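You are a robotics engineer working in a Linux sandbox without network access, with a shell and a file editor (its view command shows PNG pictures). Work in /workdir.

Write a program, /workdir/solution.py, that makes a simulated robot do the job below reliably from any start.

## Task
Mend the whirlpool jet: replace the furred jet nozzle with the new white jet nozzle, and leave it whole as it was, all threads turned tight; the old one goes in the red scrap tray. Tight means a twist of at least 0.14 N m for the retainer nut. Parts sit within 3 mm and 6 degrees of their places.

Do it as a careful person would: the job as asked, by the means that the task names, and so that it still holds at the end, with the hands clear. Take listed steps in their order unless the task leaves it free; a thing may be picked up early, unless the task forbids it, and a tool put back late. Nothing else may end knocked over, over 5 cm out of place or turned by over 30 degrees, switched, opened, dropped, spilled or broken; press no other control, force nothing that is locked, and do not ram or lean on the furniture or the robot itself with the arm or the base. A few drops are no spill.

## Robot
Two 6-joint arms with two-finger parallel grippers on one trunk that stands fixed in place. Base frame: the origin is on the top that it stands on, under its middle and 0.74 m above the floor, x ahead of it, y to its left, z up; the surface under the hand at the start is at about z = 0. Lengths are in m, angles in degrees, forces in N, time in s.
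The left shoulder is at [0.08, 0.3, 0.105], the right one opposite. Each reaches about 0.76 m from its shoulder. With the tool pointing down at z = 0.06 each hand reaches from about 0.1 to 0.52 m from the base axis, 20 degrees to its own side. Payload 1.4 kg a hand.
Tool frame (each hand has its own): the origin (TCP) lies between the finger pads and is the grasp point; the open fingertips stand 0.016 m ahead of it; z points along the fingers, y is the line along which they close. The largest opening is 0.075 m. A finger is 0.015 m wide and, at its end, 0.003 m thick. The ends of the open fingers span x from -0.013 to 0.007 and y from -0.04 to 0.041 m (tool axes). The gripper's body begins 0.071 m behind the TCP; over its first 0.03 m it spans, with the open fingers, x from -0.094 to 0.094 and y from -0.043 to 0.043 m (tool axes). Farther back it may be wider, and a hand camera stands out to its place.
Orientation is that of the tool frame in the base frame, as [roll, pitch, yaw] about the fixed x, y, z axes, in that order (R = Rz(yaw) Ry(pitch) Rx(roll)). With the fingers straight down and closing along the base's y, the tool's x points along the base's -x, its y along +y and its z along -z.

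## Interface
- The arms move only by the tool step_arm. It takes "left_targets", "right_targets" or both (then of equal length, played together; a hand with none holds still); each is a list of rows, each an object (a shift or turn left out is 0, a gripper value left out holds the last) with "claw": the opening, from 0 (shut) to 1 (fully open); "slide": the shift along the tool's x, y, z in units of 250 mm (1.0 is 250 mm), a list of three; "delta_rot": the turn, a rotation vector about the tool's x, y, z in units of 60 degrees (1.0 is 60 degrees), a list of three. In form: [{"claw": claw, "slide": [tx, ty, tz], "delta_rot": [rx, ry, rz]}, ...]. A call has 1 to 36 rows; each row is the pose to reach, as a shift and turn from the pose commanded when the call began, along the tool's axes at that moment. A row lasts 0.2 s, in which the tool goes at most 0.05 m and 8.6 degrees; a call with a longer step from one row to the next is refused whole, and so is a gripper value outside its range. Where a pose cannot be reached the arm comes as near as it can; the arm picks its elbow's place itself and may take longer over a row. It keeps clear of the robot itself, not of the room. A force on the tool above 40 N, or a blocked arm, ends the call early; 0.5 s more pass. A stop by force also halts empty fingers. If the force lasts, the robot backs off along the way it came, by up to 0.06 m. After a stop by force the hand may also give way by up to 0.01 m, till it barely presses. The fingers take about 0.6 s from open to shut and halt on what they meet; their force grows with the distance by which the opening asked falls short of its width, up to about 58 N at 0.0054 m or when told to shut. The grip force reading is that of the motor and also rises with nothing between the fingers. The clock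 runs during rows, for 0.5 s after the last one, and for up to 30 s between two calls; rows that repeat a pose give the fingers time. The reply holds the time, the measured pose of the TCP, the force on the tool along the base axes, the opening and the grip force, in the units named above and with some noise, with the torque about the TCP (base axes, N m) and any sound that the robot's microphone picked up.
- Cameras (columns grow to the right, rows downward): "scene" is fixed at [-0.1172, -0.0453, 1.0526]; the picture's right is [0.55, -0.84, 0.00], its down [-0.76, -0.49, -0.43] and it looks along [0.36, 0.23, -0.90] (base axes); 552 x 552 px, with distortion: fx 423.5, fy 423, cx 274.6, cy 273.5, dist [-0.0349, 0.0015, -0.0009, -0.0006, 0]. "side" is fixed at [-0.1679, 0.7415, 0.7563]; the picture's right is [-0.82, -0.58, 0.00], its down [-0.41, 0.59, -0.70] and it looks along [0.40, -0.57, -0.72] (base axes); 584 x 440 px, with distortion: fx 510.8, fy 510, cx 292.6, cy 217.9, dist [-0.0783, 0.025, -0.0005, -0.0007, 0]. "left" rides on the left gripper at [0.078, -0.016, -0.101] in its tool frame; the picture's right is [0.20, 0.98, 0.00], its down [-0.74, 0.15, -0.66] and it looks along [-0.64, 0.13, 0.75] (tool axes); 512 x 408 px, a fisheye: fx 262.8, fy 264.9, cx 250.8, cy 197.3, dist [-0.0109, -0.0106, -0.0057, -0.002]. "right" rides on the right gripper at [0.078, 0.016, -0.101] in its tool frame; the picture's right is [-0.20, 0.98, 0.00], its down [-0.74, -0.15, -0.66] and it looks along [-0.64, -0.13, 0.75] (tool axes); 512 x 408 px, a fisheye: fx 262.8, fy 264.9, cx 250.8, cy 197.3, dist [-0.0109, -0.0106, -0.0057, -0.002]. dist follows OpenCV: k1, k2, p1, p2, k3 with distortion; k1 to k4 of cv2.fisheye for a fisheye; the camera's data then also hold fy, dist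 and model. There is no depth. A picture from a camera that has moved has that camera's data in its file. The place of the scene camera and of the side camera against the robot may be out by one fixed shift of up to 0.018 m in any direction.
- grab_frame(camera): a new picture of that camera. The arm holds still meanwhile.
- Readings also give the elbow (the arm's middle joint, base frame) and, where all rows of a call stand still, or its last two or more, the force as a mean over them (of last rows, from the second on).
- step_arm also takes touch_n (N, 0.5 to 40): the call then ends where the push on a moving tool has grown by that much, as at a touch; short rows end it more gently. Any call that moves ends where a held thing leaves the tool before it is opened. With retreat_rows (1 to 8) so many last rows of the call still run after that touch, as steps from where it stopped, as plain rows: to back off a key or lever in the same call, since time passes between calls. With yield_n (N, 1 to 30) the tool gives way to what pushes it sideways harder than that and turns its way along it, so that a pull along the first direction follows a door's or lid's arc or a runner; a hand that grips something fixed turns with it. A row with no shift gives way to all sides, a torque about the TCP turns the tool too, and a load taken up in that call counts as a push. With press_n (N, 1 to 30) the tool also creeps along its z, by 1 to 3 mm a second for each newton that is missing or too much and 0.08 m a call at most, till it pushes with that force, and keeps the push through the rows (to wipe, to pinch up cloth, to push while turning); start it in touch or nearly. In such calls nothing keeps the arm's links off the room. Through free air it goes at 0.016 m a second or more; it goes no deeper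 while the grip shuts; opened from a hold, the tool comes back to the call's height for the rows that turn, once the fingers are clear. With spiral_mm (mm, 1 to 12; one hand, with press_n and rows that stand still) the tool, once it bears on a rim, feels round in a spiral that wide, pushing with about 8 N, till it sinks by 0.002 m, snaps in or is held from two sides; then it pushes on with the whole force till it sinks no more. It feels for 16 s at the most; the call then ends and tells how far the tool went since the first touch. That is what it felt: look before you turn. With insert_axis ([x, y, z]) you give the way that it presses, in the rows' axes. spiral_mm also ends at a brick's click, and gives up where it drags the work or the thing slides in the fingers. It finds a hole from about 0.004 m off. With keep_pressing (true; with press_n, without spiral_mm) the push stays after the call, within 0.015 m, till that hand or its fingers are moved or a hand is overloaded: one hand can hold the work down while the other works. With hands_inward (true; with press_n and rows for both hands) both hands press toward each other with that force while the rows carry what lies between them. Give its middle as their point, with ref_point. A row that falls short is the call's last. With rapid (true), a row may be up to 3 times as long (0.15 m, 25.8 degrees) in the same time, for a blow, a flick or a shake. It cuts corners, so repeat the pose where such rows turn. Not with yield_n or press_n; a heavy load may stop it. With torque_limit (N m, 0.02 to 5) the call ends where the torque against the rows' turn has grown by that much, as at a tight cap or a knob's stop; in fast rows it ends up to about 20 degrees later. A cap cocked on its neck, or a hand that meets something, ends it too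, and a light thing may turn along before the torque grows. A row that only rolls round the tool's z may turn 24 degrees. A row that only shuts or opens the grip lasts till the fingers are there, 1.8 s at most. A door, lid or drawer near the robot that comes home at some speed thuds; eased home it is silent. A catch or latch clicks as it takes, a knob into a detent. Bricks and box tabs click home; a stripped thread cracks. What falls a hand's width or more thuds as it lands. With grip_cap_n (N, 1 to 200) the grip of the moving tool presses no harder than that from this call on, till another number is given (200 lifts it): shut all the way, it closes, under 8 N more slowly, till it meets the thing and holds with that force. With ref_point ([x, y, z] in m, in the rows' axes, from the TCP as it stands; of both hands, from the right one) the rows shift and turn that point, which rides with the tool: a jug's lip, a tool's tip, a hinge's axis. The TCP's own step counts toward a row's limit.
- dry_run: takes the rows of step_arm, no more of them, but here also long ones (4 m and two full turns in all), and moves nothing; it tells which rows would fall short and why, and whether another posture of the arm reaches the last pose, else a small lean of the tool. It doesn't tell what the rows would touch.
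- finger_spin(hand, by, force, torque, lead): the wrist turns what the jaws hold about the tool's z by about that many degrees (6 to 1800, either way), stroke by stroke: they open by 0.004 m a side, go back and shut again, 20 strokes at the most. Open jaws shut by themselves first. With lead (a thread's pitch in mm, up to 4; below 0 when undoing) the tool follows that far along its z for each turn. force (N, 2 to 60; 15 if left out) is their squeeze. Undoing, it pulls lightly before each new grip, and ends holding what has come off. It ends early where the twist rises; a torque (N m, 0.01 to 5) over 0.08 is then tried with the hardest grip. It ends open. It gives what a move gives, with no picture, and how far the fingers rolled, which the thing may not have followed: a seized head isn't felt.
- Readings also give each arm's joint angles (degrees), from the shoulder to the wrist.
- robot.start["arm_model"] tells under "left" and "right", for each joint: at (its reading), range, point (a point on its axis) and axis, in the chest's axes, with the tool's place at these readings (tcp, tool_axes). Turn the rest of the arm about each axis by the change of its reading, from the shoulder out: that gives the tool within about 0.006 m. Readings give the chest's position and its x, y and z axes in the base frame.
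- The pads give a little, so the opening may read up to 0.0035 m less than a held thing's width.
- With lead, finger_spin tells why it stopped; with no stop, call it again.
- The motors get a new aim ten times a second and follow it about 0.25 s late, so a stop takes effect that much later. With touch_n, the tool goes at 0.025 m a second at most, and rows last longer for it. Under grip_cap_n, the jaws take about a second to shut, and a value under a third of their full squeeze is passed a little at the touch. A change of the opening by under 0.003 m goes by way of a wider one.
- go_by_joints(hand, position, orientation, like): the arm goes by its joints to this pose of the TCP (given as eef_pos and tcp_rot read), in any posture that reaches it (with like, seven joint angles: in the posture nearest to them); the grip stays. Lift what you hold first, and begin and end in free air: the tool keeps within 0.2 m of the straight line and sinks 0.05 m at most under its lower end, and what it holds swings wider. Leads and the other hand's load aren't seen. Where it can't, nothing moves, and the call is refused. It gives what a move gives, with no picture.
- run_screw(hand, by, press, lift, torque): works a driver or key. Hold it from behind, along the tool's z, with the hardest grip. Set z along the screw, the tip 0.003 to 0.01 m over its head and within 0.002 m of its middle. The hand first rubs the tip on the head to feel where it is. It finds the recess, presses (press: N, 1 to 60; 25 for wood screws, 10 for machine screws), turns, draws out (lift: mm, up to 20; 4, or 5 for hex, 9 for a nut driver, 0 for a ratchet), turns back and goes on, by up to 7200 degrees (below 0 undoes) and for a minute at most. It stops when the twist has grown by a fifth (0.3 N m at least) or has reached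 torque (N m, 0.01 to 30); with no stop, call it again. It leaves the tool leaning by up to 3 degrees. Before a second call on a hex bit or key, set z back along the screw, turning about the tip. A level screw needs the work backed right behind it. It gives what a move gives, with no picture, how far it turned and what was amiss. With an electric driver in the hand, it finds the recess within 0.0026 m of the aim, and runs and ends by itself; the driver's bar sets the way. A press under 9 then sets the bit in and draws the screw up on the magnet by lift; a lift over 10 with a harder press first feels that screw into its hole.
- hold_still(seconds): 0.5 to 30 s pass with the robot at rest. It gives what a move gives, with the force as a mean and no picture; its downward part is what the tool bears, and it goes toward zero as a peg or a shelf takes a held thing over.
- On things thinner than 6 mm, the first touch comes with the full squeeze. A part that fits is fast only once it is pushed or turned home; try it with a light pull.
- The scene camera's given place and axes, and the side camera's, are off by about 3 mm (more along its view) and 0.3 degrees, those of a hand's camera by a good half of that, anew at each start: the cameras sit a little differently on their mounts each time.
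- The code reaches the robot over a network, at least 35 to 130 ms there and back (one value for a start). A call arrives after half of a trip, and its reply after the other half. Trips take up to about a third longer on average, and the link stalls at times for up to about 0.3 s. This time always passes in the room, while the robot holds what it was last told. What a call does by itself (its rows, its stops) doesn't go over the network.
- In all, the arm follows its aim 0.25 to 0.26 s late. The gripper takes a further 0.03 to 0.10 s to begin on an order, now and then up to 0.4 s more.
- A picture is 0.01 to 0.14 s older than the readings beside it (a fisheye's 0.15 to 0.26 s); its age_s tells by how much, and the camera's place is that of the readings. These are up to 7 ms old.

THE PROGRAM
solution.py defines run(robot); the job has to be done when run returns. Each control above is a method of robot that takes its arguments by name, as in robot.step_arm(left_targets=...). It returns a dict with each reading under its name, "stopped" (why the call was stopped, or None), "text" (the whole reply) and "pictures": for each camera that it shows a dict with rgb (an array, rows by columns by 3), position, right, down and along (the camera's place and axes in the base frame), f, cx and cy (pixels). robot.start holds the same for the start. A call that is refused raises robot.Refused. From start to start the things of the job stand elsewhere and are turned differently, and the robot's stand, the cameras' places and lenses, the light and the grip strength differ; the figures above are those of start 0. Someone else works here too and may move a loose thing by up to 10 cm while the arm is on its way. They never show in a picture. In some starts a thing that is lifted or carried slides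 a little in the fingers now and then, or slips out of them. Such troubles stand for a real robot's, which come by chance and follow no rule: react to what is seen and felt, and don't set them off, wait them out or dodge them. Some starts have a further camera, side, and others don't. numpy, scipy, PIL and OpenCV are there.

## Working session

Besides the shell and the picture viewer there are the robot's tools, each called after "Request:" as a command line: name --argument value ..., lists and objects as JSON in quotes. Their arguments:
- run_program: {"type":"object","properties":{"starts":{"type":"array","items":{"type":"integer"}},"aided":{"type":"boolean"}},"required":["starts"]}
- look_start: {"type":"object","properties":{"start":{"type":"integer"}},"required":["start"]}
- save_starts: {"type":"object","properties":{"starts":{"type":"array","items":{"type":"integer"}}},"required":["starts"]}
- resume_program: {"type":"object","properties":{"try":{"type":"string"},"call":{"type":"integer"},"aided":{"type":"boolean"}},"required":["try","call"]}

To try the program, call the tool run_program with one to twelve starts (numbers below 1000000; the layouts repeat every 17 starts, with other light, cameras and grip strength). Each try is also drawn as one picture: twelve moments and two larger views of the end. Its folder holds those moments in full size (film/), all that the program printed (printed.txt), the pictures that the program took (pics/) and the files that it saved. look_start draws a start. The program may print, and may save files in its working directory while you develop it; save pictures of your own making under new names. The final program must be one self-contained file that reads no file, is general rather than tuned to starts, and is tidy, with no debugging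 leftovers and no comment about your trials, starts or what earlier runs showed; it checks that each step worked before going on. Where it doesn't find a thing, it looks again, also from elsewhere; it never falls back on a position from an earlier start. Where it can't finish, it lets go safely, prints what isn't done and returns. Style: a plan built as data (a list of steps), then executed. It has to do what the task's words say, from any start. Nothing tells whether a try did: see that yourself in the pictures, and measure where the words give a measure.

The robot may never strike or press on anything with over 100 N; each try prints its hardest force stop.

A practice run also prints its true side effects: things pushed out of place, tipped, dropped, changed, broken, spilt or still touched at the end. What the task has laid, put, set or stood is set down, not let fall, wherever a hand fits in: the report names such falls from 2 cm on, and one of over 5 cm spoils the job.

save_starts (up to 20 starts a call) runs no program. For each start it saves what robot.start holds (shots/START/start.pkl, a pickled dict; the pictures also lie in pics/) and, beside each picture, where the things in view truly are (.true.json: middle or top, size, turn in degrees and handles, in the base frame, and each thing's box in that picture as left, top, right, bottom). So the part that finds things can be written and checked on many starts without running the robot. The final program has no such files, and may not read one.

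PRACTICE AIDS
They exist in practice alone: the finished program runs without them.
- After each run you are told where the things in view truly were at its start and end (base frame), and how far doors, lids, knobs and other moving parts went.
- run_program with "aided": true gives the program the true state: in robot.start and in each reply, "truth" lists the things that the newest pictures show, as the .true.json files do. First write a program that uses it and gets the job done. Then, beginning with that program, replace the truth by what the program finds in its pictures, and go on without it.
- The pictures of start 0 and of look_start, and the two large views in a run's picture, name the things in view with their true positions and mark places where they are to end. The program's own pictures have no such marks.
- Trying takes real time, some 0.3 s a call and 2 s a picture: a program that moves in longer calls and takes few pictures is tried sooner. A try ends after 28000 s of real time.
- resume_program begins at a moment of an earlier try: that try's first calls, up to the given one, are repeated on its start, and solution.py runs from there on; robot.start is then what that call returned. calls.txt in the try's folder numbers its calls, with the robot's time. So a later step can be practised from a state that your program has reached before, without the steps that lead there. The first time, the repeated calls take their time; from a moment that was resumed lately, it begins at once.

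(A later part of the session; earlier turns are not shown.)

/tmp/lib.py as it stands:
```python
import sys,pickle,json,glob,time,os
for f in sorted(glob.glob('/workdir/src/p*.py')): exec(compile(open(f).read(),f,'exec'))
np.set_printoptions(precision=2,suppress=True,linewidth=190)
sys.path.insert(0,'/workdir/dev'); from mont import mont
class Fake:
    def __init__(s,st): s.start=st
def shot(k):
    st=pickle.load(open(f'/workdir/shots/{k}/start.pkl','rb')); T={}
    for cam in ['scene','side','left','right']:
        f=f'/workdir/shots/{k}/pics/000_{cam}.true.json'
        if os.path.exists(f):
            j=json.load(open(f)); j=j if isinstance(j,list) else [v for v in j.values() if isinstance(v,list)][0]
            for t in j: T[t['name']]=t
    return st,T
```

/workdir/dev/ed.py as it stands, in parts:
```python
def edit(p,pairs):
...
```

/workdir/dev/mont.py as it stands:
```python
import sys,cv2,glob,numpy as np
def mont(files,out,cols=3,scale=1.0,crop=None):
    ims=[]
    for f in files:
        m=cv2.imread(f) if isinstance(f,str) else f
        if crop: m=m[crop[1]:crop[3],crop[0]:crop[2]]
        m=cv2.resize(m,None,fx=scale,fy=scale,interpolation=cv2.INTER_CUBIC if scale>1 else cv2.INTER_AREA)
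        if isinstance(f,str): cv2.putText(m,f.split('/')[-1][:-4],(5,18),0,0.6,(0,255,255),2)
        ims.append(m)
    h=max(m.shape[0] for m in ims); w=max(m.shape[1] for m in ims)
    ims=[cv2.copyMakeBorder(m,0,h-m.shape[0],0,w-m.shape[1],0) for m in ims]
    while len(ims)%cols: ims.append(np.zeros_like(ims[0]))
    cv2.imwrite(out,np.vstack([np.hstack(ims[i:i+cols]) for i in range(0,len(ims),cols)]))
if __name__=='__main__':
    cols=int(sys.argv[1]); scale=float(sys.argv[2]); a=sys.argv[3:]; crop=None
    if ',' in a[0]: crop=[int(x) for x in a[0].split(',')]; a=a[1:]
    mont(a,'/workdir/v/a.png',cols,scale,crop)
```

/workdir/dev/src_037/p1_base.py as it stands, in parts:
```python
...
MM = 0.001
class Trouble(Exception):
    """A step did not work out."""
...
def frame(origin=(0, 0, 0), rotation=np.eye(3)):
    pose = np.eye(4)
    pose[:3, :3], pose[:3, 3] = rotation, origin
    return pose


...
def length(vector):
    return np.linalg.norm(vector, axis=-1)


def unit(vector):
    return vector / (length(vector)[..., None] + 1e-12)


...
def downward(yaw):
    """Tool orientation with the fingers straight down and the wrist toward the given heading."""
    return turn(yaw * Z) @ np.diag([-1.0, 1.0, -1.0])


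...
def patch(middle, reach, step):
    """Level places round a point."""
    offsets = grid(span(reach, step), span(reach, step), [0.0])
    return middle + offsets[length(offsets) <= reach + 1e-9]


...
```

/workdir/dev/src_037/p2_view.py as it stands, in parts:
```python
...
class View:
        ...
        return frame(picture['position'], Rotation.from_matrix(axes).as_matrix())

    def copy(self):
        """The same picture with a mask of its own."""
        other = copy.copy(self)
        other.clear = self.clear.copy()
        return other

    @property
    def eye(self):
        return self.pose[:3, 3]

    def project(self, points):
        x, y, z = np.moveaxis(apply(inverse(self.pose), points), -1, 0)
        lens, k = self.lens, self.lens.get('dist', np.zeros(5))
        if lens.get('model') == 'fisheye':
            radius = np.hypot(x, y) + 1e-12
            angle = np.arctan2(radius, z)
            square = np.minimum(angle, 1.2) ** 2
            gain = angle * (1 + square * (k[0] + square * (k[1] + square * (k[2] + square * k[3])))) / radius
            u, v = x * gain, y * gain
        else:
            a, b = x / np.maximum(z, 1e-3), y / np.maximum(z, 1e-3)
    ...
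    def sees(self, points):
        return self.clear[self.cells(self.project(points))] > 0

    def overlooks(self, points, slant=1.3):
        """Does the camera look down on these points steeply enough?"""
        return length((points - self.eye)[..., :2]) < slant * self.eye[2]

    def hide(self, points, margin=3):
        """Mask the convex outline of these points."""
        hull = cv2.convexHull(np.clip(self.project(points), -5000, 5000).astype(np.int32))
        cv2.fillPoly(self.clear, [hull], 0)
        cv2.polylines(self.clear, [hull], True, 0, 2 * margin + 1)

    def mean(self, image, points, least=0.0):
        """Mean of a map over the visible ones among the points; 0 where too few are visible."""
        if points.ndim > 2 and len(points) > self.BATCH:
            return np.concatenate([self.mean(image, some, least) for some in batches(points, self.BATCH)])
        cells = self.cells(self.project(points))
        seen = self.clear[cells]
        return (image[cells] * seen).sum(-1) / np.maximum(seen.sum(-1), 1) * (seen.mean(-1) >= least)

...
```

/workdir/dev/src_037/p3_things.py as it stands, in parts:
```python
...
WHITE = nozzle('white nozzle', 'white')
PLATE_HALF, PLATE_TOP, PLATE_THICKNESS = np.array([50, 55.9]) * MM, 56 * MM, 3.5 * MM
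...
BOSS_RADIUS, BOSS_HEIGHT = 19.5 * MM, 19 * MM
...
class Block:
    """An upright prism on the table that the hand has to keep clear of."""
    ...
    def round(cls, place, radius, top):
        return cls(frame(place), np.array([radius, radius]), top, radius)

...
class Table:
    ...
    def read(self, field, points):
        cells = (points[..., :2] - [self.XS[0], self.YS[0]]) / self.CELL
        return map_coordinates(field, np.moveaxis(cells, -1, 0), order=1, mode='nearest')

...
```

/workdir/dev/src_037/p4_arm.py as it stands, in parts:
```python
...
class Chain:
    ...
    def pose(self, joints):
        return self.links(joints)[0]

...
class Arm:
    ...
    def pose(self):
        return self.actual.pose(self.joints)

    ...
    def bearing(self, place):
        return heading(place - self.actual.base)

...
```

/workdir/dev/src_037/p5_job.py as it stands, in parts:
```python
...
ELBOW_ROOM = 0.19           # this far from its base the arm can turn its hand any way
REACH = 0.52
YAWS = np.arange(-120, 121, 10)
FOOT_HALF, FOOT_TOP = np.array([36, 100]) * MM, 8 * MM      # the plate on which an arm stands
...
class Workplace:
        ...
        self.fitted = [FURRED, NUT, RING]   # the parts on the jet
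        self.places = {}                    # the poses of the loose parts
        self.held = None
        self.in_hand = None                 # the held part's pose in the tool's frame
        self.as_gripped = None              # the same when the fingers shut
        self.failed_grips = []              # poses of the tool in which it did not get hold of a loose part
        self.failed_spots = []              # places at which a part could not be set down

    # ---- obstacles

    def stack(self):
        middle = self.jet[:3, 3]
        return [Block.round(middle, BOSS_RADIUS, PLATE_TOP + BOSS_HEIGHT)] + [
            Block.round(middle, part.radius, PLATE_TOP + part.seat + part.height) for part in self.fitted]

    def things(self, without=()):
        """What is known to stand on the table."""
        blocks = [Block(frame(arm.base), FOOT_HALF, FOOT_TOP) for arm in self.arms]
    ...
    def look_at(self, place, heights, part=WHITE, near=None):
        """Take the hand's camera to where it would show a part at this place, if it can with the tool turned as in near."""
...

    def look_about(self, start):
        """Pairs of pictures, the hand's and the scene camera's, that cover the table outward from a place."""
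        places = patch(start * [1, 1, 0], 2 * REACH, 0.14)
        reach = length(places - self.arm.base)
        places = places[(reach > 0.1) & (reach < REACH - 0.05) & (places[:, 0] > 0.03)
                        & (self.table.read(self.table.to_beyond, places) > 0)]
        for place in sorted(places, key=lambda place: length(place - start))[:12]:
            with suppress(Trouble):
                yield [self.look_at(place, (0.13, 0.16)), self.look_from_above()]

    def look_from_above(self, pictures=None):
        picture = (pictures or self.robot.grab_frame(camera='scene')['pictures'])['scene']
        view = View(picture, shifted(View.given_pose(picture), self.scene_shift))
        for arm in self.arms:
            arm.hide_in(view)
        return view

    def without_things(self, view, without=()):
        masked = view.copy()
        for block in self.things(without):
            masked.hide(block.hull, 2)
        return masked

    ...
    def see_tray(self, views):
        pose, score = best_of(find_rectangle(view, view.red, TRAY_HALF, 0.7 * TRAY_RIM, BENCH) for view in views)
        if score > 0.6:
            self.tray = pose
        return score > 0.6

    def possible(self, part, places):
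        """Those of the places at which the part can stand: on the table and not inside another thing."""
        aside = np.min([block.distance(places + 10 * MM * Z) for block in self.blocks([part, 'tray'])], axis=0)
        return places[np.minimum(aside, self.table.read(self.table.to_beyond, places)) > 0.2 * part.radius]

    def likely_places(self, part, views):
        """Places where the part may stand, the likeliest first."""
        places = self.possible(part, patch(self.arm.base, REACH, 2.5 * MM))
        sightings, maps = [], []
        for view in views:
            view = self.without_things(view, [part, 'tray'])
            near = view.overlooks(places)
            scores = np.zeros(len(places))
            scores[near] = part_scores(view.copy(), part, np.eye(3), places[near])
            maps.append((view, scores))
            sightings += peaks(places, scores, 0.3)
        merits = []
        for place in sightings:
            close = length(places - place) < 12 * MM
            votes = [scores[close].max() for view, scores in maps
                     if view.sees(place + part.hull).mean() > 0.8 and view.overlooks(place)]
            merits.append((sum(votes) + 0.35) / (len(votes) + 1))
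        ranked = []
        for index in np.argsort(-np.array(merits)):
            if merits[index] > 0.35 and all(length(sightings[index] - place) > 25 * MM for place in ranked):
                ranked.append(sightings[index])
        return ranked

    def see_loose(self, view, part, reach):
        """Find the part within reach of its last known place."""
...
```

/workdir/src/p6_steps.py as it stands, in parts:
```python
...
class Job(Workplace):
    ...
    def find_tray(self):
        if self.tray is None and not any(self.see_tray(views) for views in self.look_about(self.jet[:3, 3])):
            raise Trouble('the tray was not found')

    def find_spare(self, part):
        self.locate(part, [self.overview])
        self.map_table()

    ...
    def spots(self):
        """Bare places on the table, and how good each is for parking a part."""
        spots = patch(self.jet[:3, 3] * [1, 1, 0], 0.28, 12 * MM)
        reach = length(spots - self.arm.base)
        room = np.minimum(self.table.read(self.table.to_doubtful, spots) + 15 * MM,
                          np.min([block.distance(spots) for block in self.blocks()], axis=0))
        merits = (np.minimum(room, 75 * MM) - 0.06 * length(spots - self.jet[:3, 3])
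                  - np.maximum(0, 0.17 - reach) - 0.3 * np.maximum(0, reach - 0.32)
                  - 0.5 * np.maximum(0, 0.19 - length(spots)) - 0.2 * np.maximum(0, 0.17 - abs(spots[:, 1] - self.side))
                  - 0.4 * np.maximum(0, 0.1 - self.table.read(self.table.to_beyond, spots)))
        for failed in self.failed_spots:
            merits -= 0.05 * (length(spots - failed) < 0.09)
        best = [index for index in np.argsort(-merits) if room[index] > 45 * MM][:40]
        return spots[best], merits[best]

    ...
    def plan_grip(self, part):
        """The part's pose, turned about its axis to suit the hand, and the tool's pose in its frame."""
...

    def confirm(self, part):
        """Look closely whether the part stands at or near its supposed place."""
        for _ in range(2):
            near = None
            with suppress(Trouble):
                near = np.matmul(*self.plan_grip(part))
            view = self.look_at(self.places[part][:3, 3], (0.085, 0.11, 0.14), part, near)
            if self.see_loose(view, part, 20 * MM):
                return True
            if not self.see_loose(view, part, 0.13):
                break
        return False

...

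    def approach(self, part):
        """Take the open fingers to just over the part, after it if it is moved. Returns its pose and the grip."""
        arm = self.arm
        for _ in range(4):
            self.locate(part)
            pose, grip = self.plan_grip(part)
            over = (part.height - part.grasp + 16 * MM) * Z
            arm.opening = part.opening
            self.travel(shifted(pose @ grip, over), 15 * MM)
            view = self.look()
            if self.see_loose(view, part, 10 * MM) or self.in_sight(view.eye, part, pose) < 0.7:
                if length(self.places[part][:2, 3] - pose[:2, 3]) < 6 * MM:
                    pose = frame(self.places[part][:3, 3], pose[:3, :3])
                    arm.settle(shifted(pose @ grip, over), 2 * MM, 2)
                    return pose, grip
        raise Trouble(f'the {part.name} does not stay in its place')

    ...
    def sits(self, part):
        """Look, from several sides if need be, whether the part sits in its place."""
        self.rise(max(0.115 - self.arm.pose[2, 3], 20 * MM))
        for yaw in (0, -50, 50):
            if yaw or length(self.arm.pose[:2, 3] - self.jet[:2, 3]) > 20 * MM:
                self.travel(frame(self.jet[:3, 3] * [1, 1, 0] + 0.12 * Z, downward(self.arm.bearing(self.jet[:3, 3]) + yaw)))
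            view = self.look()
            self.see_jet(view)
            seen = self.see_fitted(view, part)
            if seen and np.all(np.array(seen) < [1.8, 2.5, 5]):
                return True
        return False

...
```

```bash
cd /workdir && cat dev/rp.py; cat dev/mk.sh; cat dev/lg.sh; cat dev/multi.py; dev/lg.sh 037_start68 90 135 | cut -c1-220
```

```text
# replay helper: job=replay('026_36',call) gives the Job as it stood when that call had returned
import sys; sys.path.insert(0,'/workdir/dev')
from lib import *
class Stop(BaseException): pass
def replay(run,call,hook=None):
    past=pickle.load(open('/workdir/runs/%s/calls.pkl'%run.replace('_','_start'),'rb'))
    class R:
        Refused=KeyError; start=past[0][2]; i=0
        def __getattr__(s,n):
            def f(**k):
                if R.i>=call: raise Stop
                R.i+=1; assert past[R.i][0]==n,(R.i,n); return past[R.i][2]
            return f
    job=Job(R()); job.R=R
    if hook: hook(job)
    try:
        for e in PLAN: attempt(job,*e)
    except (Stop,IndexError): pass
    except AssertionError as e: print("diverged",run,e,file=sys.stderr)
    return job,past
#!/bin/bash
# usage: [SRC=dir] mk.sh "[('019_start29',339),...]"|None [extra files]
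r=${1:-None}; shift; cd /workdir/dev; { cat ${SRC:-../src}/p*.py "$@"; cat trace.py; echo "RESUME=$r"; cat harness.py; } > ../solution.py; python3 -m py_compile ../solution.py
#!/bin/bash
# lg.sh run from to
awk -F'[][]' -v n=${2:-0} -v m=${3:-99999} '$2+0>=n && $2+0<=m || $2==""' /workdir/runs/${1%/}/log.txt | sed "s/'//g; s/  */ /g; s/, /,/g; s/\[ /[/g; s/ \]/]/g; s/\. / /g; s/\.\]/]/g"
import pickle,sys,numpy as np,cv2,glob
sys.path.insert(0,'/workdir/dev')
from mont import mont
# multi.py cols scale crop|- run:idx ...   (idx: last picture at or before the call)
cols=int(sys.argv[1]); S=float(sys.argv[2]); crop=None if sys.argv[3]=='-' else [int(x) for x in sys.argv[3].split(',')]
ims=[]; cache={}
for a in sys.argv[4:]:
    r,i=a.split(':'); i=int(i); r=r.replace('_','_start')
    if r not in cache: cache={r:pickle.load(open('/workdir/runs/%s/calls.pkl'%r,'rb'))}
    c=cache[r]
    while not c[i][2].get('pictures'): i-=1
    m=list(c[i][2]['pictures'].values())[0]['rgb'][...,::-1]
    if crop: m=m[crop[1]:crop[3],crop[0]:crop[2]]
    m=cv2.resize(m,None,fx=S,fy=S,interpolation=cv2.INTER_CUBIC if S>1 else cv2.INTER_AREA); cv2.putText(m,a.split(':')[0]+':%d'%i,(5,18),0,0.55,(0,255,255),2); ims.append(m)
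mont(ims,'/workdir/v/a.png',cols,1.0)
[92] mv t91 n16 <[231.4 285.8 130.3] z[0.5 0] y-143> lag [-0.8 -0.6 -1.3 0.6 0 -1.1] F [-1.1 -1.7 -3.8] Tz 0.05 w 74.9 
[93] look W[115 183 18]/-78/0 N[230 287 74]/-90/0 R[230 287 73]/-90/0 F[230 287 83]/-90/0 T[152 442 13]/-107/0
[93] jet <[229.2 288.8 53.7] z[0.9 -0.8] y-2> held 
[93] find_fingers () -> [-0.1 -1.5 0.1]
[93] find_fingers () -> [-0.2 -1.5 0.1]
[93] find_fingers () -> [-0.1 -1.5 0.1]
[93] find_fingers () -> [-0.1 -1.5 0]
[93] find_fingers () -> [-0 -1.5 -0.1]
[93] tray True <[156 452 18.2] z[0 0] y75>
[93] offsets [-0 -0.2 -0.3 -0 -0.7 2] jet <[230.4 288.7 56] z[0 0] y0> mount <[78.5 -14.8 -100.6] z[-36.8 7.7] y78> [11 3 0] wall 0.5341000000000001
[93] ===== find the scrap tray
[93] ===== find the white nozzle
[93] likely_places (white nozzle) -> ([115 185.1 0],[30 -162.4 0],[130 -142.4 0],[402.5 107.6 0])
[94] DRY left hand would fall short: row 7,8,9,10,11,12,13,14,15,16,17,18,19,20,21,2
[95] DRY left hand would fall short: row 9,10,11,12,13,14,15,16,17,18,19,20,21,22 (row
[96] plan_grip (white nozzle) -> (<[115 185.1 0] z[0 0] y-35>,<[0 0 40] z[0 0] y180>)
[100] mv t101 n11 <[140.2 185.5 132.9] z[0 -0.2] y174> lag [-0.3 0.5 -0.1 0.1 0.6 1] F [3.1 -1.1 2.6] Tz -0.06 w 74.9 
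[102] mv t103 n6 <[142.8 184.4 79.9] z[-1 0.7] y174> lag [-0.5 -0.2 -0.3 0.2 0.1 0.8] F [0.1 -2.5 2] Tz 0.05 w 74.9 
[103] look W[57 161 18]/-82/0 R[230 287 73]/-90/0 F[230 287 83]/-90/0 T[152 442 13]/-107/0
[103] fit_part (white nozzle) -> (<[55.9 186.3 2.1] z[0.2 0.1] y-0>,0.376)
[103] confirm (white nozzle) -> False
[104] DRY left hand would fall short: row 8,9,10,11,12,13,14,15,16,17,18,19,20,21,22 (
[105] DRY left hand would fall short: row 8,9,10,11,12,13,14,15,16,17,18,19,20,21,22 (
[106] plan_grip (white nozzle) -> (<[30 -162.4 0] z[0 0] y166>,<[0 0 40] z[0 0] y180>)
[110] mv t108 n5 <[143.7 184 88] z[-0.6 0.2] y173> lag [-0.1 -0.3 -0.7 -0 0 0.7] F [-0.5 -0.8 -3.6] Tz 0.07 w 74.9 
[113] mv t115 n29 <[19.4 -161.7 91.3] z[-0.3 -1.1] y-16> lag [-1.2 2.2 -2.3 1 0.1 0.7] F [1.2 5.7 -1.5] Tz -0.06 w 74.9 
[114] look W[57 161 18]/-82/0 R[230 287 73]/-90/0 F[230 287 83]/-90/0
[114] fit_part (white nozzle) -> (<[40.5 -171.7 0] z[0.1 -0.1] y0>,0.156)
[114] fit_part (white nozzle) -> (<[40.5 -171.7 0] z[0.1 -0.1] y0>,0.156)
[114] fit_part (white nozzle) -> (<[-67 -248.4 0] z[0 0] y0>,0)
[114] fit_part (white nozzle) -> (<[51.4 -191.2 0.3] z[0.3 -0.2] y0>,0.148)
[114] confirm (white nozzle) -> False
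[115] DRY left hand would fall short: row 8,9,10,11,12,13,14,15,16,17,18,19,20,21,22 (
[116] DRY left hand would fall short: row 8,9,10,11,12,13,14,15,16,17,18,19,20,21,22 (
[117] DRY left hand would fall short: row 9,10,11,12,13,14,15 (row 9: the arm would meet the o
[118] plan_grip (white nozzle) -> (<[130 -142.4 0] z[0 0] y-41>,<[0 0 40] z[0 0] y180>)
[123] mv t126 n27 <[128.9 -138.3 81.2] z[1.9 -7.4] y142> lag [-0.4 -1 -1.2 0 -0.2 -1.6] F [0.9 -6.6 0.5] Tz 0.04 w 74.9 
[125] mv t127 n5 <[130.6 -142.9 83.8] z[2.4 -9.3] y138> lag [0 -0.9 0.6 -0 -0.1 0.7] F [2.6 -11.1 2] Tz 0.04 w 74.9 
[126] look W[57 161 18]/-82/0 R[230 287 73]/-90/0 F[230 287 83]/-90/0
[126] fit_part (white nozzle) -> (<[140.6 -156.8 -0.7] z[-0.1 0.2] y0>,0.212)
[126] fit_part (white nozzle) -> (<[186.4 -158.9 -0.6] z[0.1 0.1] y-0>,0.249)
[126] fit_part (white nozzle) -> (<[199.8 -144 1.6] z[-0.1 -0.1] y-0>,0.337)
[126] fit_part (white nozzle) -> (<[205.8 -50.6 -2.3] z[0 -0.1] y0>,0.217)
[126] confirm (white nozzle) -> False
[130] mv t131 n6 <[131.9 -146.2 141.8] z[3.1 -11.9] y138> lag [-0.1 1.4 0.3 0.2 -0.1 -0.1] F [-1.7 9.7 -4.3] Tz -0.07 w 74.9 
[132] mv t136 n22 <[230 291.4 133.6] z[0.1 0.9] y134> lag [-0.5 -0.6 1.2 -1.1 -1.4 -0.1] F [3.7 -2 2.8] Tz -0.05 w 74.9 
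[133] look W[57 161 18]/-82/0 N[230 287 74]/-90/0 R[230 287 73]/-90/0 F[230 287 83]/-90/0 T[152 442 13]/-107/0
[134] likely_places (white nozzle) -> ([30 -162.4 0],[457.5 -32.4 0])
[135] plan_grip (white nozzle) -> (<[457.5 -32.4 0] z[0 0] y-30>,<[-4.1 0 39.1] z[23.3 0] y180>)
```

```bash
cd /workdir && grep -n "look " runs/037_start68/log.txt | awk -F'[][]' '{print $2}' | tr '\n' ' ' | cut -c1-600; python3 dev/multi.py 3 1.0 - 037_68:93 037_68:103 037_68:133 037_68:134 037_68:80 037_68:60
```

```text
40 63 69 76 82 89 93 103 114 126 133 144 151 160 169 175 188 211 223 232 241 253 264 270 279 286 294 303 310 319 332 361 373 380 391 398 407 416 422 435 465 475 485 498 508 517 524 533 540 548 562 597 608 615 626 633 641 647 660 683 695 705 715 728 738 747 754 760 769 776 785 798 829 841 848 865 871 879 892 915 927 937 947 960 970 979 986 995 1002 1011 1018 
```

View /workdir/v/a.png

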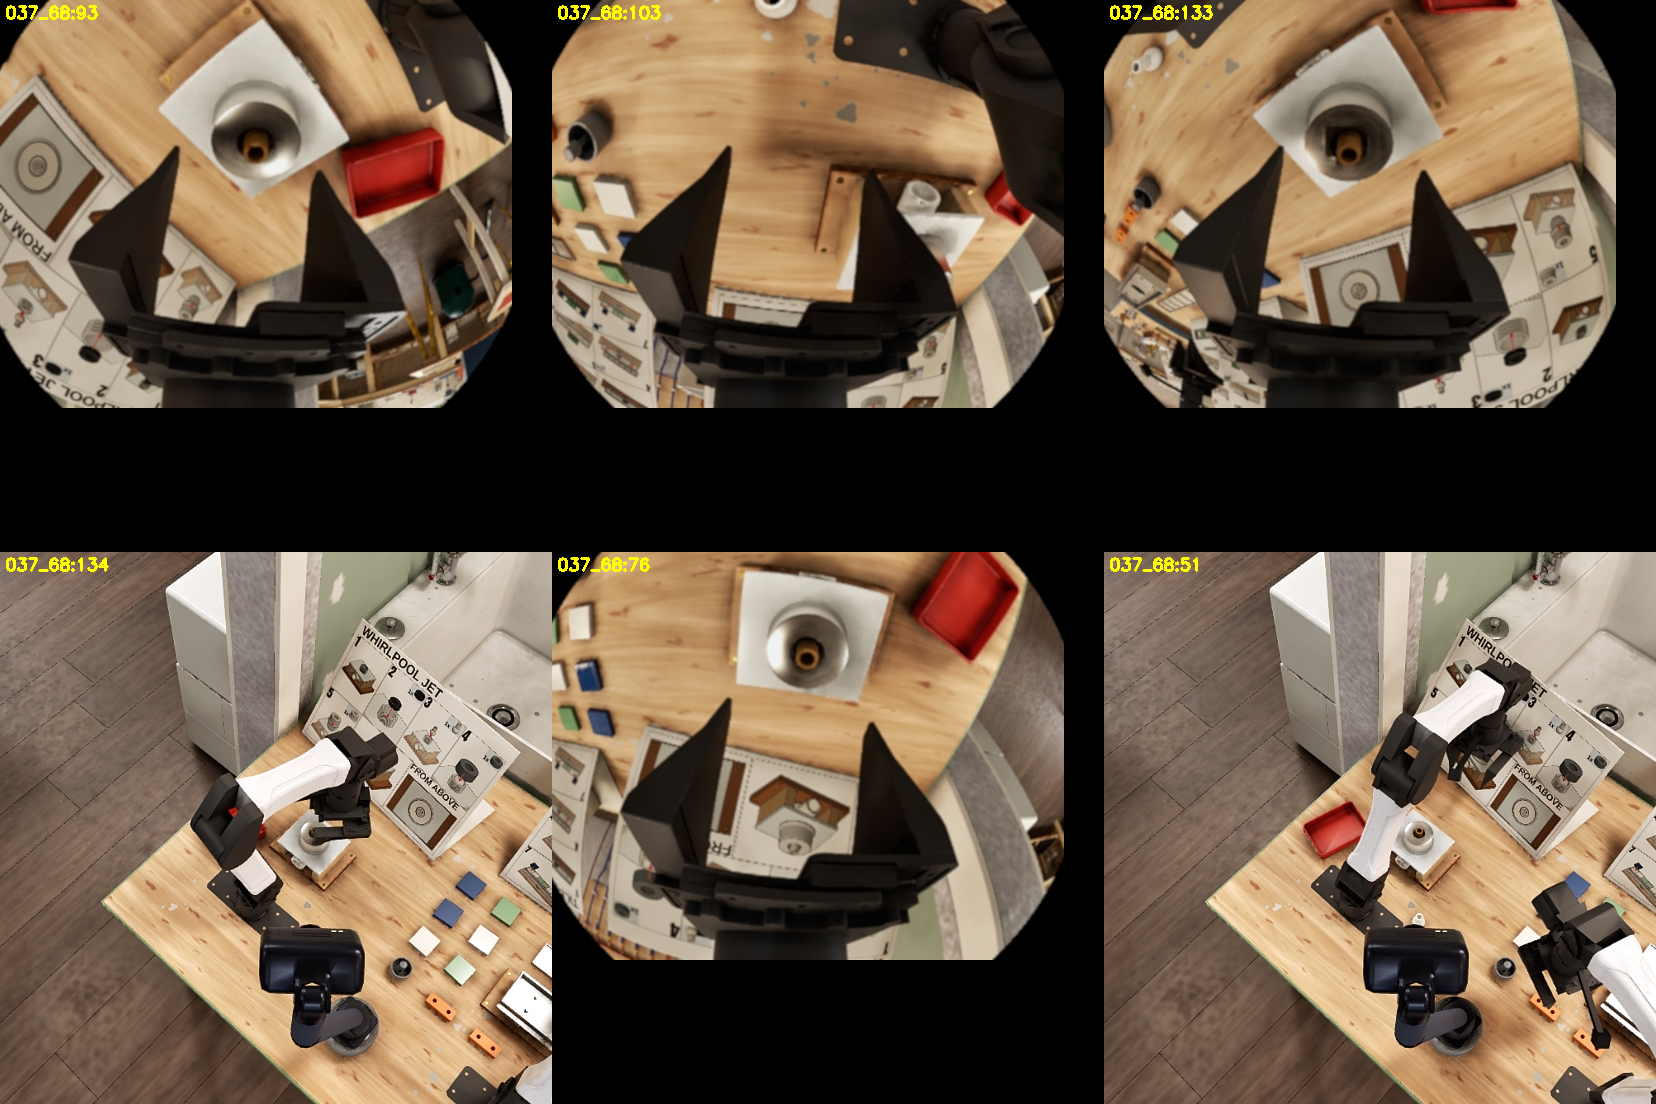

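```bash
cd /workdir && dev/lg.sh 037_start68 846 866 | cut -c1-240; ls data3 | head -30; sed -n 1,60p dev/tb.py
```

```text
[847] mv t836 n22 <[230.3 287.7 132.7] z[1.1 0.3] y135> lag [-0.4 -0.9 1.2 -0.5 -1.1 -0.7] F [3.7 -2.6 2.7] Tz 0.00 w 74.9 
[848] look W[57 161 18]/-82/0 N[230 287 74]/-90/0 R[230 287 73]/-90/0 F[230 287 83]/-90/0 T[152 442 13]/-107/0
[849] likely_places (white nozzle) -> ([470 65.1 0],[30 -162.4 0])
[850] plan_grip (white nozzle) -> (<[470 65.1 0] z[0 0] y-60>,<[-2.1 0 39.8] z[11.9 0] y180>)
[854] mv t844 n7 <[230.3 286.8 206.3] z[14.1 -2.5] y134> lag [-0 -1.4 -0.5 0.3 -0.5 0] F [0.2 2.2 -3.3] Tz -0.05 w 74.9 
[856] mv t848 n18 <[468.4 64.7 202.2] z[25.5 -16.8] y105> lag [0.7 0.3 -0.9 -0.6 -0.8 -0.1] F [-8.2 5.9 -6.3] Tz 0.03 w 74.9 
[858] mv t850 n9 <[467.6 67.5 100.9] z[15.4 -9.7] y109> lag [0.3 2.7 -1 -0.2 -0.2 0.2] F [2.6 -2.2 1.7] Tz -0.01 w 74.9 [stops so far: 1,the hardest at 40 N,stopped in row 7 (left hand): the force on the tool passed its limit at 40 N (the r
[862] mv t852 n6 <[466.6 65.7 139.4] z[16.4 -10.6] y108> lag [0.3 1.6 -0.8 0.5 0.1 0.4] F [-8.8 6.3 -4.6] Tz -0.02 w 74.9 [stops so far: 1,the hardest at 40 N]
[864] mv t856 n15 <[226.4 147.9 131.5] z[0.6 -0.5] y118> lag [0.1 -0.5 0.4 0.5 -0.1 -0] F [4.5 -3 2.4] Tz -0.04 w 74.9 [stops so far: 1,the hardest at 40 N]
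[865] look W[57 161 18]/-82/0 N[230 287 74]/-90/0 R[230 287 73]/-90/0 F[230 287 83]/-90/0 T[152 442 13]/-107/0
[866] likely_places (white nozzle) -> ([30 -162.4 0],[130 -142.4 0])
019_19.pkl
019_22.pkl
019_25.pkl
019_26.pkl
019_29.pkl
019_30.pkl
019_31.pkl
019_33.pkl
019_35.pkl
019_38.pkl
024_18.pkl
024_21.pkl
024_34.pkl
024_44.pkl
024_45.pkl
024_53.pkl
026_36.pkl
026_70.pkl
027_37.pkl
027_40.pkl
027_41.pkl
027_43.pkl
027_46.pkl
027_87.pkl
028_39.pkl
028_42.pkl
028_47.pkl
028_49.pkl
028_51.pkl
028_52.pkl
# table maps and walls of all recorded surveys, with the present code
import sys; sys.path.insert(0,'/workdir/dev')
from lib import *
def survey_job(f):
    d=pickle.load(open(f,'rb')); job=Job(Fake(d['start'])); job.jet=job.level_jet=d['jet']; job.tray=d['tray']
    for lens,pose,clear in d['views']:
        v=View(lens,pose); v.clear=clear; job.overview.append(v)
    job.arm.keeps_off_itself=lambda *p: True
    job.side=find_side([job.without_things(v) for v in job.overview[:-3]],job.arm.base); job.map_table(); return job,d
def img(T,S=1.5,extra=()):
    f=np.where(T.seen>0,T.bare/np.maximum(T.seen,1),0)
    im=np.dstack([f*255,f*255,f*255]).astype(np.uint8); im[T.seen==0]=(120,0,0)
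    im[(T.to_unknown<0)&(T.seen>0),2]=200
    im=cv2.resize(im[::-1,::-1],None,fx=S,fy=S,interpolation=cv2.INTER_NEAREST)
    for p in extra: cv2.circle(im,(int((T.YS[-1]-p[1])/T.CELL*S),int((T.XS[-1]-p[0])/T.CELL*S)),2,(0,255,0),-1)
    return im[int(30*S):,:int(230*S)].copy()
if __name__=='__main__':
    ims=[]; out=[]
    for f in sorted(glob.glob('/workdir/data3/*.pkl'),key=lambda s:int(s[:-4].split('_')[1])):
        job,d=survey_job(f); n=f[-10:-4]
        e=(job.side-job.jet[1,3]-0.247)*1000
        out.append('%s:%.0f'%(n[4:],e))
        if n[4:] in sys.argv[1:]:
            im=img(job.table); cv2.putText(im,n,(5,18),0,0.6,(0,255,255),2); ims.append(im)
    print(' '.join(out))
    if ims: mont(ims,'/workdir/v/a.png',4,1.0)
```

```bash
cd /workdir && for d in runs/03[3-7]_start*; do s=${d##*start}; l=$((s%17)); echo "$l $(grep -m1 -o 'W\[[^]]*\]' $d/log.txt) $(grep -m1 -o 'R\[[^]]*\]' $d/log.txt) $(grep -m1 -o 'T\[[^]]*\]' $d/log.txt)"; done | sed 's/  */ /g' | sort -n | uniq; cat dev/ev.py
```

```text
0 W[115 183 18] R[230 287 73] T[152 442 13]
1 W[346 23 18] R[280 137 73] T[137 53 13]
4 W[386 8 18] R[280 137 73] T[251 296 13]
5 W[150 395 18] R[230 287 73] T[274 433 13]
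6 W[287 216 18] R[280 337 73] T[212 489 13]
7 W[349 127 18] R[280 137 73] T[260 284 13]
8 W[252 84 18] R[230 287 73] T[225 439 13]
9 W[141 162 18] R[230 187 73] T[192 364 13]
10 W[193 18 18] R[280 137 73] T[241 311 13]
11 W[165 381 18] R[280 337 73] T[200 500 13]
12 W[194 -6 18] R[230 187 73] T[240 340 13]
13 W[145 164 18] R[230 287 73] T[171 446 13]
14 W[149 20 18] R[280 137 73] T[243 308 13]
15 W[265 9 18] R[280 137 73] T[235 286 13]
16 W[205 165 18] R[280 137 73] T[ 93 137 13]
# ev.py RUNPREFIX : troubles, events and final truth of each try
import pickle,glob,sys,re,numpy as np
S={'white jet nozzle':'W','chrome trim ring':'R','furred jet nozzle':'F','retainer nut':'N','red scrap tray':'T'}
for d in sorted(glob.glob('/workdir/runs/%s_*'%sys.argv[1]),key=lambda s:int(s.split('start')[1])):
    try: c=pickle.load(open(d+'/calls.pkl','rb'))
    except Exception: print('##',d[14:],'no calls'); continue
    log=open(d+'/log.txt').read().split('\n'); last={}; ev=[]
    for i,(n,k,o) in enumerate(c):
        for t in o.get('truth',[]):
            if 'centre' in t and t['name'] in S:
                p=np.array(t['centre']); q=last.get(t['name'])
                if q is not None and np.linalg.norm(p-q[0])>0.012 and p[2]<0.03 and q[0][2]<0.03: ev.append('%s moved@%d'%(S[t['name']],i))
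                if t['tilt']>15 and (q is None or q[1]<=15): ev.append('%s tilt%d@%d'%(S[t['name']],t['tilt'],i))
                last[t['name']]=(p,t['tilt'])
    T=[o['t'] for _,_,o in c if 't' in o][-1]
    print('##',d[14:],'calls',len(c),'t%.0f'%T,'lower',' '.join('%.0f'%(1000*float(l.split('->')[1])) for l in log if ' lower ' in l),'|',' '.join(ev))
    for l in log:
        if re.match(r'\[\d+\] [a-z]',l) or 'Error' in l: print('    ',l[:150])
        elif re.search('leant|stopped in|out of reach',l): print('    ',l.split(']')[0]+']',re.sub(r'.*? w [\d.]+ ','',l)[:150]) if 'twist' not in l and 'torque' not in l else None
```

```bash
cd /workdir && cat dev/trace.py | head -80 && python3 - <<'E'
exec(open('dev/ed.py').read())
edit('src/p5_job.py',[
("REACH = 0.52\n","REACH = 0.47                # from an arm's base\nMOVED = 0.13                # a thing that was moved is looked for this far round\nLOOKS = 20                  # in one search\n"),
(("    def look_about(self, start):","    def look_from_above"),'''    def look_about(self, last, part=WHITE):
        """Aim the hand's camera at the nearest place that it has not shown yet, and so on: outward from where a thing
        was last, and from the jet. Gives each aim with a picture of that camera and one of the scene camera."""
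        middle = self.jet[:3, 3] * [1, 1, 0]
        unseen = self.possible(part, patch(middle, 0.38, 20 * MM))
        unseen = unseen[(length(unseen - self.arm.base) < REACH) & (unseen[:, 0] > 0)]
        unseen = unseen[np.minimum(length(unseen - last), length(unseen - middle) + 50 * MM).argsort()]
        for _ in range(LOOKS):
            if not len(unseen):
                return
            aim, unseen = unseen[0], unseen[length(unseen - unseen[0]) > 40 * MM]
            with suppress(Trouble):
                view = self.look_at(aim, (0.13, 0.16), part)
                shown = self.without_things(view, [part, 'tray']).shows(part, unseen)
                unseen = unseen[~shown | (length(unseen - aim) > MOVED)]
                yield aim, [view, self.look_from_above()]

'''),
('''    def likely_places(self, part, views):
        """Places where the part may stand, the likeliest first."""
        places = self.possible(part, patch(self.arm.base, REACH, 2.5 * MM))
''','''    def likely_places(self, part, views, middle, reach):
        """Places within reach of a point at which the part may stand, the likeliest first."""
        places = self.possible(part, patch(middle * [1, 1, 0], reach, 2.5 * MM))
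'''),
('''            votes = [scores[close].max() for view, scores in maps
                     if view.sees(place + part.hull).mean() > 0.8 and view.overlooks(place)]
''','''            votes = [scores[close].max() for view, scores in maps if view.shows(part, place)]
'''),
])
edit('src/p2_view.py',[
('''    def hide(self, points, margin=3):''','''    def shows(self, part, places):
        """Would a part that stands at these places show well?"""
        return self.overlooks(places) & (self.sees(places[..., None, :] + part.hull).mean(-1) > 0.8)

    def hide(self, points, margin=3):'''),
])
edit('src/p6_steps.py',[
("any(self.see_tray(views) for views in self.look_about(self.jet[:3, 3]))","any(self.see_tray(views) for _, views in self.look_about(self.jet[:3, 3]))"),
('''        self.locate(part, [self.overview])
''','''        places = self.likely_places(part, self.overview, self.jet[:3, 3], 0.3)
        self.places[part] = frame(places[0] if places else self.jet[:3, 3] * [1, 1, 0])
        self.locate(part)
'''),
(("    def confirm(self, part):","    def approach(self, part):"),'''    def confirm(self, part, pose):
        """Look closely whether the part stands in or near this pose. Its place is known only if it does."""
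        self.places[part] = pose
        with suppress(Trouble):
            for _ in range(2):
                near = None
                with suppress(Trouble):
                    near = np.matmul(*self.plan_grip(part))
                view = self.look_at(self.places[part][:3, 3], (0.085, 0.11, 0.14), part, near)
                if self.see_loose(view, part, 20 * MM):
                    return True
                if not self.see_loose(view, part, MOVED):
                    break
        del self.places[part]
        return False

    def locate(self, part):
        """Make sure of a loose part's place; if it is not where it was, look about for it."""
        last, refuted = self.places[part], []
        if self.confirm(part, last):
            return
        for aim, views in self.look_about(last[:3, 3], part):
            for place in self.likely_places(part, views, aim, MOVED)[:2]:
                if all(length(place - other) > 20 * MM for other in refuted):
                    if self.confirm(part, frame(place)):
                        return
                    refuted.append(place)
        self.places[part] = last
        raise Trouble(f'the {part.name} was not found')

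'''),
])
E
grep -n "REACH" src/*.py | grep -v OUT_OF
```

```text
# ---- development tracing ----
np.set_printoptions(precision=1,suppress=True,linewidth=220)
_SHORT={'white jet nozzle':'W','chrome trim ring':'R','furred jet nozzle':'F','retainer nut':'N','red scrap tray':'T','seat ring':'S'}
def _fmt(x):
    if isinstance(x,Part): return x.name
    if isinstance(x,View): return 'view'
    if isinstance(x,np.ndarray) and x.shape==(4,4): return '<%s z%s y%.0f>'%(x[:3,3]*1000,np.degrees(x[:2,2]),heading(x[:3,0]))
    if isinstance(x,np.ndarray): return str(x*1000) if x.size<=3 else '..'
    if isinstance(x,(float,np.floating)): return '%.3g'%x
    if isinstance(x,(tuple,list)): return '('+', '.join(_fmt(y) for y in x[:5])+')'
    return str(x)
def _wrap(owner,name,before=False,after=None,args=True):
    f=owner[name] if isinstance(owner,dict) else getattr(owner,name)
    def g(*a,**k):
        b=a if isinstance(owner,dict) else a[1:]
        if before: print('==',name,_fmt(b) if args else '')
        r=f(*a,**k)
        if after: after(name,a,k,r)
        return r
    if isinstance(owner,dict): owner[name]=g
    else: setattr(owner,name,g)
def _play(n,a,k,r):
    s=a[0]; o=s.reply; h=s.hand
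    ex=[l for l in o['text'].split('\n') if not l.startswith(('t:','left_','right_','chest','left joints','right joints'))]
    print('  mv t%.0f n%d'%(o['t'],len(a[1])),_fmt(s.pose),'lag',a[1][-1]-s.joints,'F',np.array(o.get(h+'_mean force',o[h+'_force'])),'Tz %.2f w %.1f'%(o[h+'_torque'][2],o[h+'_grip_width']*1000),ex or '')
def _truth(n,a,k,r):
    o=REC.calls[-1][2]
    print('  look',' '.join('%s%s/%.0f/%.0f'%(_SHORT[t['name']],np.round(np.array(t['centre'])*1000).astype(int),t['yaw'],t['tilt']) for t in o.get('truth',[]) if t['name'] in _SHORT))
_res=lambda n,a,k,r: print('  ',n,_fmt([x for x in a if isinstance(x,Part)]),'->',_fmt(r))
_wrap(Arm,'play',after=_play); _wrap(Arm,'look',after=_truth); _wrap(Arm,'find_fingers',after=_res)
for _n in ['fit_part','find_plate','in_tray']: _wrap(globals(),_n,after=_res)
_wrap(Workplace,'see_jet',after=lambda n,a,k,r:print('   jet',_fmt(a[0].jet),'held',_fmt(inverse(a[0].jet)@a[0].arm.pose@a[0].in_hand) if a[0].held else ''))
_wrap(Workplace,'see_held',after=lambda n,a,k,r:print('   in_hand',_fmt(a[0].in_hand)))
_wrap(Workplace,'see_tray',after=lambda n,a,k,r:print('   tray',r,_fmt(a[0].tray)))
_wrap(Arm,'keeps_off_itself',after=lambda n,a,k,r:r or print('   DRY',REC.calls[-1][2]['text'][:90]))
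for _n in ['see_fitted','likely_places']: _wrap(Workplace,_n,after=_res)
for _n in ['rub','lower','plan_grip','tighten','confirm','sits']: _wrap(Job,_n,after=_res)
def _step(t,f):
    def g(job,*p):
        global JOB
        JOB=job; print('=====',t); r=f(job,*p)
        if 'survey' in t: print('   offsets',job.arm.chain.home-job.arm.actual.home,'jet',_fmt(job.jet),'mount',_fmt(job.arm.mount),job.scene_shift*1000,'wall',job.side)
        return r
    return g
PLAN=[(s[0],_step(s[0],s[1]),*s[2:]) for s in PLAN]
src/p5_job.py:10:REACH = 0.47                # from an arm's base
src/p5_job.py:181:        unseen = unseen[(length(unseen - self.arm.base) < REACH) & (unseen[:, 0] > 0)]
```

```bash
cd /workdir && python3 - <<'E'
exec(open('dev/ed.py').read())
edit('src/p5_job.py',[
('''    # ---- obstacles
''','''    @property
    def middle(self):
        """The jet's place on the table."""
        return self.jet[:3, 3] * [1, 1, 0]

    # ---- obstacles
'''),
('''        middle = self.jet[:3, 3]
        return [Block.round(middle, BOSS_RADIUS, PLATE_TOP + BOSS_HEIGHT)] + [
            Block.round(middle, part.radius,''','''        return [Block.round(self.middle, BOSS_RADIUS, PLATE_TOP + BOSS_HEIGHT)] + [
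            Block.round(self.middle, part.radius,'''),
('''        middle = self.jet[:3, 3] * [1, 1, 0]
        unseen = self.possible(part, patch(middle, 0.38, 20 * MM))''','''        unseen = self.possible(part, patch(self.middle, 0.38, 20 * MM))'''),
("length(unseen - middle) + 50 * MM","length(unseen - self.middle) + 50 * MM"),
("patch(middle * [1, 1, 0], reach, 2.5 * MM)","patch(around, reach, 2.5 * MM)"),
("views, middle, reach):","views, around, reach):"),
])
edit('src/p6_steps.py',[
("self.look_about(self.jet[:3, 3]))","self.look_about(self.middle))"),
('''        places = self.likely_places(part, self.overview, self.jet[:3, 3], 0.3)
        self.places[part] = frame(places[0] if places else self.jet[:3, 3] * [1, 1, 0])
''','''        places = self.likely_places(part, self.overview, self.middle, 0.3)
        if places:
            self.places[part] = frame(places[0])
'''),
("last, refuted = self.places[part], []","last, refuted = self.places.get(part, frame(self.middle)), []"),
("        middle = self.jet[:3, 3] * [1, 1, 0]\n        outward = unit(middle - arm.base)","        middle, outward = self.middle, unit(self.middle - arm.base)"),
("patch(self.jet[:3, 3] * [1, 1, 0], 0.28","patch(self.middle, 0.28"),
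("frame(self.jet[:3, 3] * [1, 1, 0] + 0.12 * Z, downward(self.arm.bearing(self.jet[:3, 3]) + yaw))","frame(self.middle + 0.12 * Z, downward(self.arm.bearing(self.middle) + yaw))"),
])
E
dev/lg.sh 037_start72 225 275 | cut -c1-200; python3 dev/tru.py 037_72 "white jet" 250 300
```

```text
[225] mv t295 n9 <[241 299.1 96.7] z[-1.8 -0.2] y178> lag [0.2 -0.9 -1.2 -0.4 0.2 0.7] F [-0.3 -0.8 -3.9] Tz 0.08 w 31.8 
[226] look S[280 137 61]/-90/0 W[386 8 18]/63/0 N[199 -2 11]/-142/0 R[146 145 17]/-145/0 F[245 297 22]/-55/0 T[251 296 13]/-102/0
[226] fit_part (furred nozzle) -> (<[244 299 4] z[0.2 0.1] y-0>,0.564)
[226] in_tray () -> True
[226] ===== seat the white nozzle
[227] plan_grip (white nozzle) -> (<[387.5 7.3 -1.2] z[0 0] y-42>,<[0 0 40] z[0 0] y180>)
[231] mv t302 n18 <[385.3 2.3 103.8] z[5.4 -5.4] y137> lag [-0.4 1.9 -1.5 1.1 0.4 0.8] F [-9.9 9.5 -5.1] Tz -0.01 w 74.8 
[233] mv t304 n5 <[384.4 4.8 82.5] z[4.1 -4.3] y137> lag [-0.7 0.7 0.2 0.1 0.3 0.4] F [0.1 -0.6 2.4] Tz 0.00 w 74.8 
[234] look S[280 137 61]/-90/0 W[386 8 18]/63/0 N[199 -2 11]/-142/0 R[146 145 17]/-145/0 F[245 297 22]/-55/0
[234] fit_part (white nozzle) -> (<[388.4 7.5 -0.8] z[-0.3 -0.1] y-0>,0.674)
[234] confirm (white nozzle) -> True
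[235] plan_grip (white nozzle) -> (<[388.4 7.5 -0.8] z[0 0] y-42>,<[0 0 40] z[0 0] y180>)
[238] mv t307 n5 <[386.1 3.8 82.9] z[3.7 -3.8] y137> lag [-0.8 0.8 -1.3 0.8 0.5 0.3] F [-10.1 8.1 -3.5] Tz -0.01 w 52.4 
[240] mv t308 n6 <[387 6.1 60.9] z[0.2 -0.7] y138> lag [-0.7 1.4 -2.5 1.5 0.2 0.3] F [-10.4 8.8 -3.9] Tz -0.01 w 32.2 
[241] look S[280 137 61]/-90/0 W[386 8 18]/63/0 N[199 -2 11]/-142/0 R[146 145 17]/-145/0 F[245 297 22]/-55/0
[241] fit_part (white nozzle) -> (<[387.2 7.9 0] z[-0.2 -0] y-0>,0.702)
[243] mv t310 n5 <[388 7.5 66.8] z[0.4 -0.2] y138> lag [-0.6 0.8 -0.3 0 0.6 0.5] F [-11.3 9.6 -3.6] Tz 0.04 w 32.2 
[245] mv t312 n5 <[384.3 8.7 58.7] z[-0.5 0.6] y138> lag [-0.4 -0.1 -0.3 0.1 0.2 0.2] F [2.1 -2.3 2.1] Tz 0.08 w 32.2 
[247] mv t314 n8 <[387.2 7.5 32.8] z[-0.3 0.5] y138> lag [-0.6 -1.9 0.5 0.4 0 0.3] F [9.9 -9.3 1.4] Tz 0.04 w 32.2 
[249] mv t316 n5 <[389.3 4.3 38.8] z[0.5 -0.3] y138> lag [-0.4 -1.8 -0.4 0.9 0.2 0.3] F [0.9 -0.7 -2.6] Tz 0.02 w 32.2 
[251] mv t318 n5 <[382.7 11.6 31.5] z[-1.2 1.3] y138> lag [-0.6 -1.8 -0.7 0.4 0.1 0.3] F [9.5 -9 1.4] Tz -0.02 w 32.2 
[253] mv t319 n5 <[389.3 4.9 40.7] z[0.6 -0.4] y138> lag [-0.4 -1.8 -0.5 0.5 0.2 0.3] F [2.5 -2.4 -2.2] Tz -0.01 w 32.2 
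[254] mv t322 n5 <[390.1 3.5 43.6] z[1.1 -0.9] y138> lag [-0.4 -1.3 -1.5 0.8 0.2 0.3] F [1 -0.8 -0.3] Tz 0.04 w 13.9 
[256] mv t324 n8 <[389.7 3 73.3] z[2.5 -2] y137> lag [-0.4 -1.4 -1.8 1.1 0.1 0.3] F [-2.3 2.5 -4.2] Tz -0.02 w 13.9 
[257] look S[280 137 61]/-90/0 W[387 8 48]/63/2 N[199 -2 11]/-142/0 R[146 145 17]/-145/0 F[245 297 22]/-55/0
[257] fit_part (white nozzle) -> (<[388 5.3 30.3] z[-0.9 0.8] y-42>,0.732)
[257] in_hand <[5 0.6 42.9] z[-1.9 0.1] y180>
[260] mv t327 n7 <[391.7 1.8 148.6] z[17.7 -15.9] y138> lag [-0.2 -1 -0.3 1.4 0.1 0.3] F [5.8 -5.2 3.8] Tz 0.02 w 13.9 
[262] mv t330 n11 <[278.9 140.4 152.5] z[0.4 -0.1] y143> lag [-0.5 -1.3 1.2 -1.4 -0.1 0.2] F [4.5 -5.6 3.3] Tz 0.08 w 13.9 
[264] mv t332 n5 <[290.5 130.2 134.3] z[3.1 -2.1] y143> lag [-0.1 -0.6 1.5 1.2 0.1 0.3] F [3.1 -2.5 2.5] Tz 0.03 w 13.9 
[265] look S[280 137 61]/-90/0 W[286 133 112]/68/3 N[199 -2 11]/-142/0 R[146 145 17]/-145/0 F[245 297 22]/-55/0 T[251 296 13]/-102/0
[265] fit_part (white nozzle) -> (<[289 131.8 89.7] z[-0.7 0.6] y-37>,0.715)
[265] in_hand <[5 0.6 42.9] z[-1.9 0.1] y180>
[265] jet <[280.9 137.5 55.7] z[-0.1 0.5] y-1> held <[7.9 -5.6 35.4] z[-1.4 0.5] y-36>
[267] mv t334 n8 <[281.7 136.5 129.2] z[1.5 -1.6] y143> lag [-0.5 -1.3 0.3 0.3 -0.3 0.4] F [5 -5.4 2.7] Tz 0.01 w 13.9 
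[268] look S[280 137 61]/-90/0 W[277 138 106]/68/1 N[199 -2 11]/-142/0 R[146 145 17]/-145/0 F[245 297 22]/-55/0 T[251 296 13]/-102/0
[268] fit_part (white nozzle) -> (<[278.6 138.8 85.5] z[0.7 0.3] y-37>,0.733)
[268] in_hand <[5 0.6 42.9] z[-1.9 0.1] y180>
[268] jet <[281.2 138.4 55.8] z[-0.1 0.7] y-1> held <[-2.4 0 30.1] z[0.2 -0.1] y-36>
[270] mv t336 n6 <[282.5 138.8 124.3] z[1.4 -1.4] y143> lag [-0.4 0.7 0.3 -0.3 0.1 0.4] F [-0.3 -1.1 3.1] Tz 0.01 w 13.9 
[271] look S[280 137 61]/-90/0 W[277 141 102]/68/1 N[199 -2 11]/-142/0 R[146 145 17]/-145/0 F[245 297 22]/-55/0 T[251 296 13]/-102/0
[271] fit_part (white nozzle) -> (<[279.5 141.3 80.9] z[0.7 0.1] y-36>,0.738)
[271] in_hand <[5 0.6 42.9] z[-1.9 0.1] y180>
[271] jet <[281.4 138.4 55.4] z[-0.2 0.6] y-1> held <[-1.8 2.6 26] z[0.5 -0.2] y-35>
[273] mv t339 n6 <[282.6 137.4 121] z[1.5 -1.5] y143> lag [-0 -0.3 0.5 -0.5 0.1 0.4] F [2.4 -1.8 3] Tz 0.02 w 13.9 
[274] look S[280 137 61]/-90/0 W[278 140 99]/68/1 N[199 -2 11]/-142/0 R[146 145 17]/-145/0 F[245 297 22]/-55/0 T[251 296 13]/-102/0
[274] fit_part (white nozzle) -> (<[279.8 139.7 77.3] z[0.6 0.2] y-37>,0.78)
[274] in_hand <[5 0.6 42.9] z[-1.9 0.1] y180>
[274] jet <[280.9 137.5 55.7] z[-0.3 0.6] y-1> held <[-1 2.1 22.3] z[0.4 -0.2] y-35>
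[250]386,8,18/63/0 [254]387,8,19/63/0 [256]387,8,48/63/2 [260]394,1,123/62/23 [262]273,143,130/68/1 [264]286,133,112/68/3 [267]277,138,106/68/1 [270]277,141,102/68/1 [273]278,140,99/68/1 [276]278,141,106/68/1 [279]278,140,101/68/1 [282]278,140,98/68/1 [285]279,138,107/68/1 [288]279,138,103/68/1 [290]279,138,102/68/1 [291]279,139,97/68/1 [293]278,139,97/68/1 [294]278,139,91/68/1 [296]279,138,87/68/2 [298]279,138,83/68/2
```

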